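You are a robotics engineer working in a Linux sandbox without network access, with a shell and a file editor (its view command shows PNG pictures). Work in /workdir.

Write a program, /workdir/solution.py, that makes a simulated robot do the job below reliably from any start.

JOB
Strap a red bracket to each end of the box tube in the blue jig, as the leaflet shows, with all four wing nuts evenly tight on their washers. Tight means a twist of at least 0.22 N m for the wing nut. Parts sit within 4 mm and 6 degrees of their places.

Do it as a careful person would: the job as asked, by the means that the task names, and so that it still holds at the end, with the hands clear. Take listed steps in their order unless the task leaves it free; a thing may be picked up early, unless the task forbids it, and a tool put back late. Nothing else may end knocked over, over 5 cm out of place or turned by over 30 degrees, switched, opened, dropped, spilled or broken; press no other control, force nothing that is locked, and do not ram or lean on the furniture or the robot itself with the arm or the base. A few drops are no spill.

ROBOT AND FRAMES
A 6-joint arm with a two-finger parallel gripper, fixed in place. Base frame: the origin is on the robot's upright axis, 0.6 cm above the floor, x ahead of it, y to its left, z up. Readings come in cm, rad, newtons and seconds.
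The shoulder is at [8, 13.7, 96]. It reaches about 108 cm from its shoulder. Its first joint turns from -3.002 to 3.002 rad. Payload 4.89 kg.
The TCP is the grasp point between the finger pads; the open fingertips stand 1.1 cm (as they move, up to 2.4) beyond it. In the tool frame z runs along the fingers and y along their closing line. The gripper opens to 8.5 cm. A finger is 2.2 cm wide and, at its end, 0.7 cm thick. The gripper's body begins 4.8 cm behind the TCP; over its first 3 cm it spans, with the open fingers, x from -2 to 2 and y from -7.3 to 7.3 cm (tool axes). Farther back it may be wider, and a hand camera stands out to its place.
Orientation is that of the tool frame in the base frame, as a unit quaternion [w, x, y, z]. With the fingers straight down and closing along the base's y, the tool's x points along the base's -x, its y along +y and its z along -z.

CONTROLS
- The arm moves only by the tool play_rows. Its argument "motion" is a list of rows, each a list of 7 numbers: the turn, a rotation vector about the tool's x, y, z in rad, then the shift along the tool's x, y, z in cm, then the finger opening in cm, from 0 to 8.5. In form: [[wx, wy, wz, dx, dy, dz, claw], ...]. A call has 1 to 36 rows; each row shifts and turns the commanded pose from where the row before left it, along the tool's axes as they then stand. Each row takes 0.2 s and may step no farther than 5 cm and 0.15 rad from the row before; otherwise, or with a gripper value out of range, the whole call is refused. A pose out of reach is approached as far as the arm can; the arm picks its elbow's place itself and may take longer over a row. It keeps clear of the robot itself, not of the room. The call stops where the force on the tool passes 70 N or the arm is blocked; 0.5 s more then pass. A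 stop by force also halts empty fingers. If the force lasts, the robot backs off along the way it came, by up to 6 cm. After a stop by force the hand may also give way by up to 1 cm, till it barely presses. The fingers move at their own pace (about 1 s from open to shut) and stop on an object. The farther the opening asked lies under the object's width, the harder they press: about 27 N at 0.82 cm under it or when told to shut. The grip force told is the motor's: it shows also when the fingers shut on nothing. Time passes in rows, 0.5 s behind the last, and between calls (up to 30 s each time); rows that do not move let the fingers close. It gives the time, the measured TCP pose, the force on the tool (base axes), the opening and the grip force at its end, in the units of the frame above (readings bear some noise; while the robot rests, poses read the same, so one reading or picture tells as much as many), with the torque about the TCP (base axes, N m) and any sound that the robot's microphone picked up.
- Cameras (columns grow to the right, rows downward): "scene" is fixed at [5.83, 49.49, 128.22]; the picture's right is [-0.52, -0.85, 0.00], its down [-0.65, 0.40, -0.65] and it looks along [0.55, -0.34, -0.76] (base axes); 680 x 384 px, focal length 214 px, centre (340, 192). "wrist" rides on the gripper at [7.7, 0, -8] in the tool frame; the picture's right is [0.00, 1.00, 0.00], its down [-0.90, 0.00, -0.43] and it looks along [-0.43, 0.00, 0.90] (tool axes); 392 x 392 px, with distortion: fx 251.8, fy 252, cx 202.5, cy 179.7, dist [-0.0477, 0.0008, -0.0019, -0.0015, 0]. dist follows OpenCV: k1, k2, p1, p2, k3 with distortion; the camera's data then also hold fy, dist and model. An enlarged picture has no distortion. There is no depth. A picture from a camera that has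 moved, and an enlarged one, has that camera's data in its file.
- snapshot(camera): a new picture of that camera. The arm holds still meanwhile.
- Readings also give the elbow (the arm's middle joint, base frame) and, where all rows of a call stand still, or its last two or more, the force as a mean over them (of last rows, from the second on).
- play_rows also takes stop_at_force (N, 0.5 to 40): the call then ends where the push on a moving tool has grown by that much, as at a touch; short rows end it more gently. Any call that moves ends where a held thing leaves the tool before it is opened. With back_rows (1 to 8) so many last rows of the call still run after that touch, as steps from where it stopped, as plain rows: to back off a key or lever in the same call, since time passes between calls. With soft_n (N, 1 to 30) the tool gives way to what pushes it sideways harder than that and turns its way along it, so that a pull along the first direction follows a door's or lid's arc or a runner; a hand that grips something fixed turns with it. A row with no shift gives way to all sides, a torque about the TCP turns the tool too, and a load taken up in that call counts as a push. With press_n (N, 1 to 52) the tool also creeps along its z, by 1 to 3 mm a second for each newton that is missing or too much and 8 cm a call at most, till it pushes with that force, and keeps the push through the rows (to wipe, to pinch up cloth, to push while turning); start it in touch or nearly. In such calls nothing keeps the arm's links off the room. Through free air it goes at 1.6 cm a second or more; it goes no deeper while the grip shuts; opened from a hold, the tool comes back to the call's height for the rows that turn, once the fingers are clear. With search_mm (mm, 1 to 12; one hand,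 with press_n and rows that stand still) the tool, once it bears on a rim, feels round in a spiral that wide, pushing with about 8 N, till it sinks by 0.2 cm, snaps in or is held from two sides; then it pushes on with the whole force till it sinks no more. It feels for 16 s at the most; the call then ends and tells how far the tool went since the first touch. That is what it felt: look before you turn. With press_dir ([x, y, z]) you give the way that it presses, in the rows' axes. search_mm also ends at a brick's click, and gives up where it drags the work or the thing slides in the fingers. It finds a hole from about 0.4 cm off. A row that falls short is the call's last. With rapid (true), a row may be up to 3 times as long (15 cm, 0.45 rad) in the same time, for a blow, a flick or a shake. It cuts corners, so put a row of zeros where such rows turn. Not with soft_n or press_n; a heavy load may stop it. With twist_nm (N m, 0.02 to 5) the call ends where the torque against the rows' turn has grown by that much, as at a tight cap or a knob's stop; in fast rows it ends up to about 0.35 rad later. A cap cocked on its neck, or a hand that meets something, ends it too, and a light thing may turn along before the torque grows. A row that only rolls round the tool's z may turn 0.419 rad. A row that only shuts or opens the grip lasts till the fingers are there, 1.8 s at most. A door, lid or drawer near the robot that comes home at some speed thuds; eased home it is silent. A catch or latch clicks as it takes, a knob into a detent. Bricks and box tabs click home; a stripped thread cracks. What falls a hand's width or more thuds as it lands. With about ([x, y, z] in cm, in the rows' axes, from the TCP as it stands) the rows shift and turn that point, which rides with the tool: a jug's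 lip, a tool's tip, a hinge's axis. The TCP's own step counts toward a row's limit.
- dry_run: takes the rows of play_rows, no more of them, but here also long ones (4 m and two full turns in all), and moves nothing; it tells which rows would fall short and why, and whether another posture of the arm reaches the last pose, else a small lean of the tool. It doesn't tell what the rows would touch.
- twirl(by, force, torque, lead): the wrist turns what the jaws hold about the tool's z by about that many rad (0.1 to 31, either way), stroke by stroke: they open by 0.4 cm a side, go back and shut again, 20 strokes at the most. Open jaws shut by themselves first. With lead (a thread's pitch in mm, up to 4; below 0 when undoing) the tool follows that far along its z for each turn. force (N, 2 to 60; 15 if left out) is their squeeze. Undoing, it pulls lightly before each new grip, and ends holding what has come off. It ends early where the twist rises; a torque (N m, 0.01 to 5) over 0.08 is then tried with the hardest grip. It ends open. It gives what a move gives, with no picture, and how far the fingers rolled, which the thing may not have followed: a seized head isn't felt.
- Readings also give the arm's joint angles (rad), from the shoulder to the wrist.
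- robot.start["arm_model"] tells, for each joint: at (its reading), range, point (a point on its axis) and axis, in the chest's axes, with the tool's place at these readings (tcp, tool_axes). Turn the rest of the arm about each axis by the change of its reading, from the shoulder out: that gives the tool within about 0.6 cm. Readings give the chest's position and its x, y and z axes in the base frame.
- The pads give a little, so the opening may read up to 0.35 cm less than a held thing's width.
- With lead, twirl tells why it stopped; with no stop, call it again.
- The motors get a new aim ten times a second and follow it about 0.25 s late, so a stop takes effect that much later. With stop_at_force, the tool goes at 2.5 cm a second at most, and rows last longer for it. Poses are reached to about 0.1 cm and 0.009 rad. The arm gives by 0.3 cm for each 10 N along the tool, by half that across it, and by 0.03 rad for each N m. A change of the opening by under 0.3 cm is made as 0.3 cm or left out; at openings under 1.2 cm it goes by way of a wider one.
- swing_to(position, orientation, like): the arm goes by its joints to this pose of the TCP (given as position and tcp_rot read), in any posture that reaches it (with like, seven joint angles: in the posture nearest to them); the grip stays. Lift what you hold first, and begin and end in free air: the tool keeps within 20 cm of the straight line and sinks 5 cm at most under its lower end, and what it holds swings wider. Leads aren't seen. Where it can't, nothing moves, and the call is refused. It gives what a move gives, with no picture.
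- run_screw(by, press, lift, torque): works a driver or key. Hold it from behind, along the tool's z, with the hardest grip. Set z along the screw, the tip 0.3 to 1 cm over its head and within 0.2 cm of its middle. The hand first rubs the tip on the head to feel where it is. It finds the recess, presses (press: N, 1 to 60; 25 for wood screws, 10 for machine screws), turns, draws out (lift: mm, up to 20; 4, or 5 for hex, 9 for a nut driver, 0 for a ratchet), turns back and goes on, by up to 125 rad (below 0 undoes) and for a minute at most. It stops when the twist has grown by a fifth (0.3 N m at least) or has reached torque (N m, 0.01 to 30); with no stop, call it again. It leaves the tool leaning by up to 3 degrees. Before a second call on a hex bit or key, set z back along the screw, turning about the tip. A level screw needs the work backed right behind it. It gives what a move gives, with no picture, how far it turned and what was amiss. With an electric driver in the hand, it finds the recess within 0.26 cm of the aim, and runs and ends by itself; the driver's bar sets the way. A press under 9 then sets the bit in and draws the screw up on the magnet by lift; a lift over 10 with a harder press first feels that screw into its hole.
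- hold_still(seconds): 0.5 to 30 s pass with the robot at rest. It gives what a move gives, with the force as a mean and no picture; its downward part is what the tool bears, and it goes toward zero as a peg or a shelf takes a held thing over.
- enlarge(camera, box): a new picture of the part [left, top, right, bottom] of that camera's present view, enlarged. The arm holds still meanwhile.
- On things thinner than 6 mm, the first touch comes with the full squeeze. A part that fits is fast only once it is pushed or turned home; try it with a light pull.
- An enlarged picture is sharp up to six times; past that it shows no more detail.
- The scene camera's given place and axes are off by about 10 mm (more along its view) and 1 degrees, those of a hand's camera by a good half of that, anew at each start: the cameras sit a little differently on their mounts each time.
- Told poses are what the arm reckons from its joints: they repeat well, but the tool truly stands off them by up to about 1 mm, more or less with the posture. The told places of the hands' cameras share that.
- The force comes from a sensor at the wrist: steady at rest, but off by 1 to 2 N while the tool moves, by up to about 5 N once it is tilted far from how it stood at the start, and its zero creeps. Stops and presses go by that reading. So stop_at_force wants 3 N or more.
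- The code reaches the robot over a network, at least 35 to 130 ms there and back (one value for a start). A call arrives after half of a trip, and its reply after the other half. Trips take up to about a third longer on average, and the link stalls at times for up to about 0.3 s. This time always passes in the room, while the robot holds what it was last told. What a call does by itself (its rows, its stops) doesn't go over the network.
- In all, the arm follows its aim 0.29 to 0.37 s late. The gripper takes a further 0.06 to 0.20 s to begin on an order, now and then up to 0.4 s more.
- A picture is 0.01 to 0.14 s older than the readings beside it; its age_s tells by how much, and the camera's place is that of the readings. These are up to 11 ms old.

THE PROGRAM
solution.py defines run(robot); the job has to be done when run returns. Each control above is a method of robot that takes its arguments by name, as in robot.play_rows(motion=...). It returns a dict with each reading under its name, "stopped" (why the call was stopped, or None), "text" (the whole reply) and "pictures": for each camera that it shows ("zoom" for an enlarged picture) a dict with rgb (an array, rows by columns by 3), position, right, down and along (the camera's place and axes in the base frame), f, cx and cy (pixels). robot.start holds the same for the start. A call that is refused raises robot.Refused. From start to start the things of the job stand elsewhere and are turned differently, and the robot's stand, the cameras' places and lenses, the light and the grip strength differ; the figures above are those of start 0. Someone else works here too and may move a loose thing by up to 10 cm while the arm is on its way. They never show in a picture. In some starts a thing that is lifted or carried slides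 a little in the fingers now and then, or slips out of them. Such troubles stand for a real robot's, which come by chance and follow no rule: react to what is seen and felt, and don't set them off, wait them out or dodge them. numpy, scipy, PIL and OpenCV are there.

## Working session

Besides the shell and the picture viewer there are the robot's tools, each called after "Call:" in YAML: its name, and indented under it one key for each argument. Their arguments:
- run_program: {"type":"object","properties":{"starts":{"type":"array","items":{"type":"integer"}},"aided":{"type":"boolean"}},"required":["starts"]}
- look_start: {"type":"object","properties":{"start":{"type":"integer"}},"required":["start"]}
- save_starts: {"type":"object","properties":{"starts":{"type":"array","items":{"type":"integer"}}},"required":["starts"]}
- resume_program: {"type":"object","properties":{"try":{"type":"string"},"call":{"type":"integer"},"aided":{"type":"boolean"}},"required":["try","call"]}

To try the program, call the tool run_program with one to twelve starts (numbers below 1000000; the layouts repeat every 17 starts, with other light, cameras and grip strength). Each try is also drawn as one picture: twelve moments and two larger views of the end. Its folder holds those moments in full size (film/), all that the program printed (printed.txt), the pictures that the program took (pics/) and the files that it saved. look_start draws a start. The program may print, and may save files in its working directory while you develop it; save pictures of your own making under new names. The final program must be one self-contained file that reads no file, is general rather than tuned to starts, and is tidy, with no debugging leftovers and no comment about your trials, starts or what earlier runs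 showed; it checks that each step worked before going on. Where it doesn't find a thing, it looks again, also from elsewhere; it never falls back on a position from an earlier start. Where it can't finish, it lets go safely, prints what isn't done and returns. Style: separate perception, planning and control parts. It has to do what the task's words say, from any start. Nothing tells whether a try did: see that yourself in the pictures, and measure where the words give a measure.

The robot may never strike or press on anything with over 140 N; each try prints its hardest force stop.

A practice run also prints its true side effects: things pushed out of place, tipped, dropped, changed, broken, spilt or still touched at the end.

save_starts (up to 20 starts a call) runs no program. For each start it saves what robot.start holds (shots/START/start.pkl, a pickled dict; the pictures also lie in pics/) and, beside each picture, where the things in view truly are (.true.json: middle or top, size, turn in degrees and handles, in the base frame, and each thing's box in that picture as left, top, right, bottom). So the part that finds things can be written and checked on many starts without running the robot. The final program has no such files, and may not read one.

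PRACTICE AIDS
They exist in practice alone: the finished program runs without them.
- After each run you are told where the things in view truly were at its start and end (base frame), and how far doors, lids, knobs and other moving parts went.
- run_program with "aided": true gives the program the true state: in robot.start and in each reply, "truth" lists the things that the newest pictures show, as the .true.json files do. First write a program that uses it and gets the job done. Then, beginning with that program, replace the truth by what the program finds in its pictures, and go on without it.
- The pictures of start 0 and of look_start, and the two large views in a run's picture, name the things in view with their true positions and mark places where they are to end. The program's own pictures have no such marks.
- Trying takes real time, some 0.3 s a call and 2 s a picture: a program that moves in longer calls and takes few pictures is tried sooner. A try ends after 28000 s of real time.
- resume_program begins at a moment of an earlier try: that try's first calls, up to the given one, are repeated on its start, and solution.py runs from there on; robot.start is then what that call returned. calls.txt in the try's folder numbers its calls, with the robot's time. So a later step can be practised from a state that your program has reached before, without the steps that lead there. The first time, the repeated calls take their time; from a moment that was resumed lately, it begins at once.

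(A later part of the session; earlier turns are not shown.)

Call:
run_program:
  starts: [8,1]
  aided: true

```text
start 8: the program ran to its end; ended at 72 s after 61 calls; force stops 0; side effects: none; picture: runs/012_start8/film.png
truly, at the start (base frame, cm): box tube middle [30.5, 84.6, 76.1], turned 68.0 degrees; black bolt strap middle [65.2, 68.3, 73.6], turned -54.0 degrees; red angle bracket middle [49.0, 79.0, 76.9], turned -130.0 degrees; large washer middle [72.9, 36.1, 75.4], turned -142.0 degrees; black bolt strap middle [74.4, 60.0, 73.6], turned -58.0 degrees; red angle bracket middle [54.8, 74.2, 76.9], turned -130.0 degrees; large washer middle [76.9, 39.2, 75.4], turned -142.0 degrees; wing nut middle [58.0, 40.0, 73.8], turned -86.0 degrees; wing nut middle [82.5, 54.9, 74.1], turned -161.0 degrees; wing nut middle [65.3, 42.4, 74.6], turned -76.0 degrees; wing nut middle [85.0, 46.8, 74.0], turned -83.0 degrees; square picket middle [76.3, 17.8, 83.8], turned -51.0 degrees; square picket middle [79.8, 20.7, 83.8], turned -51.0 degrees; square picket middle [83.3, 23.5, 83.8], turned -51.0 degrees; square picket middle [86.8, 26.4, 83.8], turned -51.0 degrees; peg board middle [72.8, 32.2, 74.4], turned -52.0 degrees
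truly, at the end (base frame, cm): box tube middle [30.5, 84.6, 76.1], turned 68.0 degrees; black bolt strap middle [65.2, 68.3, 73.6], turned -54.0 degrees; red angle bracket middle [49.0, 79.0, 76.9], turned -130.0 degrees; large washer middle [72.9, 36.1, 75.4], turned -142.0 degrees; large washer middle [76.6, 31.4, 75.4], turned -142.0 degrees; black bolt strap middle [74.4, 60.0, 73.6], turned -58.0 degrees; red angle bracket middle [54.8, 74.2, 76.9], turned -130.0 degrees; large washer middle [76.9, 39.2, 75.4], turned -142.0 degrees; large washer middle [80.6, 34.5, 75.4], turned -142.0 degrees; wing nut middle [58.0, 40.0, 73.8], turned -86.0 degrees; wing nut middle [65.3, 42.4, 74.6], turned -76.0 degrees; wing nut middle [85.0, 46.8, 74.0], turned -83.0 degrees; batten board middle [51.4, 77.0, 75.8], turned -40.0 degrees; peg board middle [72.8, 32.2, 74.4], turned -52.0 degrees; leaflet middle [77.3, 76.4, 87.8], turned -50.0 degrees; square picket middle [83.3, 23.5, 83.8], turned -51.0 degrees

start 1: the program ran to its end; ended at 67 s after 61 calls; force stops 0; side effects: none; picture: runs/012_start1/film.png
truly, at the start (base frame, cm): box tube middle [-0.9, 70.6, 77.7], turned -116.0 degrees; black bolt strap middle [41.7, 69.9, 75.2], turned -26.0 degrees; red angle bracket middle [17.7, 74.7, 78.5], turned -150.0 degrees; large washer middle [60.1, 43.9, 77.0], turned -126.0 degrees; large washer middle [64.9, 40.4, 77.0], turned -126.0 degrees; black bolt strap middle [54.2, 62.2, 75.2], turned -20.0 degrees; red angle bracket middle [21.4, 68.2, 78.5], turned -150.0 degrees; wing nut middle [52.6, 56.6, 75.7], turned -17.0 degrees; wing nut middle [42.5, 36.2, 75.5], turned 1.0 degrees; wing nut middle [49.4, 40.5, 75.5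], turned -145.0 degrees; batten board middle [19.3, 71.9, 77.4], turned -60.0 degrees
truly, at the end (base frame, cm): box tube middle [-0.9, 70.6, 77.7], turned -116.0 degrees; black bolt strap middle [41.7, 69.9, 75.2], turned -26.0 degrees; red angle bracket middle [17.7, 74.7, 78.5], turned -150.0 degrees; large washer middle [60.1, 43.9, 77.0], turned -126.0 degrees; large washer middle [64.9, 40.4, 77.0], turned -126.0 degrees; black bolt strap middle [54.2, 62.2, 75.2], turned -20.0 degrees; red angle bracket middle [21.4, 68.2, 78.5], turned -150.0 degrees; large washer middle [63.0, 48.0, 77.0], turned -126.0 degrees; large washer middle [67.9, 44.5, 77.0], turned -126.0 degrees; wing nut middle [52.6, 56.6, 75.7], turned -17.0 degrees; wing nut middle [42.5, 36.2, 75.5], turned 1.0 degrees; wing nut middle [74.1, 50.0, 75.5], turned 55.0 degrees; wing nut middle [49.4, 40.5, 75.5], turned -145.0 degrees; peg board middle [61.1, 40.1, 76.0], turned -36.0 degrees; leaflet middle [53.7, 77.4, 89.4], turned -30.0 degrees; batten board middle [19.3, 71.9, 77.4], turned -60.0 degrees
```

```bash
cd /workdir && cat runs/012_start8/log.txt | cut -c1-330; grep -E "cal|down |^\S+ \[7" runs/012_start1/log.txt | cut -c1-200 | tail -12
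```

```text
[-1|1] [[-2.96706, 2.96706], [-1.65806, 1.95477], [0.0, 0.0], [0.03491, 2.86234], [-1.15192, 4.76475], [-2.96706, 2.96706], [-3.05433, 3.05433]]
[0|3] 0.676 [60.694 54.61  72.02 ]
[9|21] cal [ 0.002  0.005 -0.012] [-0.02  -0.368 -1.85 ] [59.867 54.035 73.631] 4.947
[9|23] 0.000 65.100
[9|25] x cmd [0.03 0.   0.  ] got [-0.006  0.008 -0.02 ] err [-0.036  0.008 -0.02 ] rot [0. 0. 0.] F [0.  0.2 0.8] tip 0.976 dt 1.000
[9|26] x cmd [0.06 0.   0.  ] got [-0.006  0.008 -0.02 ] err [-0.066  0.008 -0.02 ] rot [0. 0. 0.] F [0.  0.1 0.6] tip 0.976 dt 0.900
[9|27] x cmd [0.09 0.   0.  ] got [ 0.077 -0.014 -0.01 ] err [-0.013 -0.014 -0.01 ] rot [0. 0. 0.] F [0.  0.2 0.8] tip 0.966 dt 1.000
[9|28] x cmd [0.12 0.   0.  ] got [ 0.078  0.    -0.01 ] err [-0.042  0.    -0.01 ] rot [0. 0. 0.] F [-0.1  0.1  0.5] tip 0.966 dt 0.900
[9|29] x cmd [0.15 0.   0.  ] got [ 0.078  0.    -0.01 ] err [-0.072  0.    -0.01 ] rot [0. 0. 0.] F [0.  0.2 0.6] tip 0.966 dt 0.900
[9|30] x cmd [0.18 0.   0.  ] got [ 0.178  0.006 -0.03 ] err [-0.002  0.006 -0.03 ] rot [0. 0. 0.] F [0.2 0.  0.5] tip 0.986 dt 1.000
[9|31] x cmd [0.21 0.   0.  ] got [ 0.172  0.013 -0.03 ] err [-0.038  0.013 -0.03 ] rot [0. 0. 0.] F [0.1 0.2 0.7] tip 0.986 dt 0.900
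[9|32] x cmd [0.24 0.   0.  ] got [ 0.172  0.013 -0.03 ] err [-0.068  0.013 -0.03 ] rot [0. 0. 0.] F [ 0.1 -0.1  0.5] tip 0.986 dt 0.900
[9|33] updown cmd [0.24 0.02 0.  ] got [ 0.172  0.013 -0.03 ] err [-0.068 -0.007 -0.03 ] rot [0. 0. 0.] F [-0.2  0.   1.1] tip 0.986 dt 1.400
[9|34] updown cmd [0.24 0.04 0.  ] got [ 0.172  0.013 -0.02 ] err [-0.068 -0.027 -0.02 ] rot [0. 0. 0.] F [0.  0.3 1.1] tip 0.976 dt 1.300
[9|35] updown cmd [0.24 0.06 0.  ] got [ 0.187  0.104 -0.02 ] err [-0.053  0.044 -0.02 ] rot [0. 0. 0.] F [0.1 0.  0.7] tip 0.976 dt 1.400
[9|36] updown cmd [0.24 0.08 0.  ] got [ 0.187  0.104 -0.02 ] err [-0.053  0.024 -0.02 ] rot [0. 0. 0.] F [-0.2  0.2  0.3] tip 0.976 dt 1.300
[9|37] updown cmd [0.24 0.1  0.  ] got [ 0.278  0.089 -0.009] err [ 0.038 -0.011 -0.009] rot [0. 0. 0.] F [-0.2  0.4  0.3] tip 0.966 dt 1.400
[9|38] updown cmd [0.24 0.12 0.  ] got [ 0.249  0.092 -0.039] err [ 0.009 -0.028 -0.039] rot [0. 0. 0.] F [-0.1  0.3  0.4] tip 0.996 dt 1.300
[9|39] updown small cmd [0.24 0.1  0.  ] got [ 0.249  0.092 -0.039] err [ 0.009 -0.008 -0.039] rot [0. 0. 0.] F [-0.6  0.4  0.2] tip 0.996 dt 1.200
[9|40] updown small cmd [0.24 0.08 0.  ] got [ 0.257  0.098 -0.039] err [ 0.017  0.018 -0.039] rot [0. 0. 0.] F [-0.2  0.3  0.7] tip 0.996 dt 1.100
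[9|41] updown small cmd [0.24 0.06 0.  ] got [0.257 0.098 0.021] err [0.017 0.038 0.021] rot [0. 0. 0.] F [-0.1  0.4  0.6] tip 0.936 dt 1.100
[9|42] updown small cmd [0.24 0.04 0.  ] got [ 0.252  0.042 -0.05 ] err [ 0.012  0.002 -0.05 ] rot [0. 0. 0.] F [-0.1  0.1  0.2] tip 1.006 dt 1.200
[9|43] down cmd [0.24 0.04 0.15] got [0.252 0.041 0.16 ] err [0.012 0.001 0.01 ] rot [0. 0. 0.] F [-0.2  0.3  0.6] tip 0.796 dt 0.900
[9|44] down cmd [0.24 0.04 0.3 ] got [0.266 0.04  0.3  ] err [ 0.026 -0.     0.   ] rot [0. 0. 0.] F [-0.4 -0.2  0.6] tip 0.656 dt 1.000
[9|45] down cmd [0.24 0.04 0.45] got [0.258 0.033 0.43 ] err [ 0.018 -0.007 -0.02 ] rot [0. 0. 0.] F [-0.3  0.   0.8] tip 0.526 dt 0.900
[9|46] down cmd [0.24 0.04 0.6 ] got [0.251 0.04  0.59 ] err [ 0.011  0.    -0.01 ] rot [0. 0. 0.] F [-0.2  0.   0.7] tip 0.366 dt 0.900
[9|47] down cmd [0.24 0.04 0.75] got [0.265 0.039 0.69 ] err [ 0.025 -0.001 -0.06 ] rot [0. 0. 0.] F [ 0.1 -0.3  0.8] tip 0.266 dt 1.000
[9|48] down cmd [0.24 0.04 0.9 ] got [0.273 0.045 0.69 ] err [ 0.033  0.005 -0.21 ] rot [-0.002 -0.001 -0.   ] F [-1.1 -0.8  5. ] tip 0.266 dt 0.900
[9|49] down cmd [0.24 0.04 1.05] got [0.273 0.045 0.7  ] err [ 0.033  0.005 -0.35 ] rot [-0.002 -0.001 -0.   ] F [-1.7 -1.5  6.9] tip 0.256 dt 1.000
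[9|50] down cmd [0.24 0.04 1.2 ] got [0.273 0.045 0.7  ] err [ 0.033  0.005 -0.5  ] rot [-0.002 -0.001 -0.   ] F [-2.6 -2.4 11.1] tip 0.256 dt 0.900
[9|51] down cmd [0.24 0.04 1.35] got [0.273 0.045 0.7  ] err [ 0.033  0.005 -0.65 ] rot [-0.002 -0.001 -0.   ] F [-3.2 -2.6 13.2] tip 0.256 dt 1.000
[9|52] up cmd [0.24 0.04 0.35] got [0.267 0.054 0.33 ] err [ 0.027  0.014 -0.02 ] rot [0. 0. 0.] F [-0.1  0.2  0.2] tip 0.626 dt 0.900
[9|53]    >> play_rows stopped in row 7: the force on the tool changed by as much as was asked; the commanded pose now lies on the row's line, as far along as the tool got
[9|53] stop cmd [0.24 0.04 1.85] got [0.252 0.054 0.71 ] err [ 0.012  0.014 -1.14 ] rot [0. 0. 0.] F [-0.3  0.2  1.1] tip 0.246 dt 2.100
[9|54] still cmd [0.24 0.04 1.85] got [0.252 0.054 0.71 ] err [ 0.012  0.014 -1.14 ] rot [0. 0. 0.] F [-0.3  0.1  0.5] tip 0.246 dt 1.100
[9|55] up cmd [0.24 0.04 0.85] got [ 0.267  0.041 -0.28 ] err [ 0.027  0.001 -1.13 ] rot [0. 0. 0.] F [-0.2  0.3  0.5] tip 1.236 dt 0.900
[9|56]    >> play_rows stopped in row 5: the force on the tool changed by as much as was asked; the commanded pose now lies on the row's line, as far along as the tool got
[9|56] stop cmd [0.24 0.04 2.35] got [0.259 0.046 0.72 ] err [ 0.019  0.006 -1.63 ] rot [0. 0. 0.] F [-0.2  0.3  1.2] tip 0.236 dt 1.700
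[9|57] up cmd [0.24 0.04 2.05] got [0.245 0.048 0.4  ] err [ 0.005  0.008 -1.65 ] rot [0. 0. 0.] F [-0.5 -0.1  0.2] tip 0.556 dt 1.000
[9|58] press cmd [0.24 0.04 2.05] got [0.232 0.063 0.68 ] err [-0.008  0.023 -1.37 ] rot [-0.002 -0.001 -0.   ] F [-1.4 -0.8  4.8] tip 0.276 dt 1.900
[9|59] still cmd [0.24 0.04 2.05] got [0.232 0.063 0.68 ] err [-0.008  0.023 -1.37 ] rot [-0.002 -0.001 -0.   ] F [-1.5 -0.9  4.9] tip 0.276 dt 1.100
[9|60] up cmd [0.24 0.04 1.05] got [ 0.247  0.064 -0.11 ] err [ 0.007  0.024 -1.16 ] rot [0. 0. 0.] F [0.  0.4 0.2] tip 1.066 dt 1.000
[9|61] up cmd [ 0.24  0.04 -1.95] got [ 0.257  0.064 -3.09 ] err [ 0.017  0.024 -1.14 ] rot [-0.002 -0.001 -0.   ] F [-0.4  0.1  0.1] tip 4.046 dt 0.900
[9|61] [73.1, 73.1]
[9|61] real 39.697 cpu 1.385
[9|41] updown small cmd [0.24 0.06 0.  ] got [0.247 0.089 0.009] err [0.007 0.029 0.009] rot [ 0.002  0.001 -0.   ] F [-0.5  0.2 -0.6] tip 0.990 dt 1.100
[9|42] updown small cmd [0.24 0.04 0.  ] got [0.207 0.02  0.009] err [-0.033 -0.02   0.009] rot [ 0.002  0.001 -0.   ] F [-0.3  0.2  0.1] tip 0.990 dt 1.000
[9|43] down cmd [0.24 0.04 0.15] got [0.185 0.021 0.13 ] err [-0.055 -0.019 -0.02 ] rot [ 0.002  0.001 -0.   ] F [-0.2  0.2 -0.1] tip 0.870 dt 0.900
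[9|44] down cmd [0.24 0.04 0.3 ] got [0.19  0.007 0.359] err [-0.05  -0.033  0.059] rot [ 0.002  0.001 -0.   ] F [-0.3 -0.3  0.3] tip 0.640 dt 0.800
[9|45] down cmd [0.24 0.04 0.45] got [0.2   0.024 0.449] err [-0.04  -0.016 -0.001] rot [ 0.002  0.001 -0.   ] F [ 0.  -0.3  0.4] tip 0.550 dt 0.900
[9|46] down cmd [0.24 0.04 0.6 ] got [0.201 0.047 0.649] err [-0.039  0.007  0.049] rot [ 0.002  0.001 -0.   ] F [-0.2 -1.   0.1] tip 0.350 dt 1.000
[9|47] down cmd [0.24 0.04 0.75] got [0.192 0.029 0.739] err [-0.048 -0.011 -0.011] rot [ 0.002  0.001 -0.   ] F [-0.1 -0.5 -0.3] tip 0.260 dt 0.800
[9|48] down cmd [0.24 0.04 0.9 ] got [0.23  0.054 0.949] err [-0.01   0.014  0.049] rot [0. 0. 0.] F [-0.8 -0.6 -0.1] tip 0.050 dt 0.900
[9|49] down cmd [0.24 0.04 1.05] got [0.23  0.054 0.989] err [-0.01   0.014 -0.061] rot [ 0.002  0.001 -0.   ] F [-0.5 -0.4  1.5] tip 0.010 dt 0.800
[9|50] down cmd [0.24 0.04 1.2 ] got [0.23  0.054 0.989] err [-0.01   0.014 -0.211] rot [ 0.002  0.001 -0.   ] F [-0.9 -1.3  4.7] tip 0.010 dt 0.900
[9|51] down cmd [0.24 0.04 1.35] got [0.23  0.054 0.999] err [-0.01   0.014 -0.351] rot [ 0.003  0.002 -0.   ] F [-2.4 -2.4  9.4] tip 0.000 dt 0.800
[9|61] [74.7, 74.7]
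```

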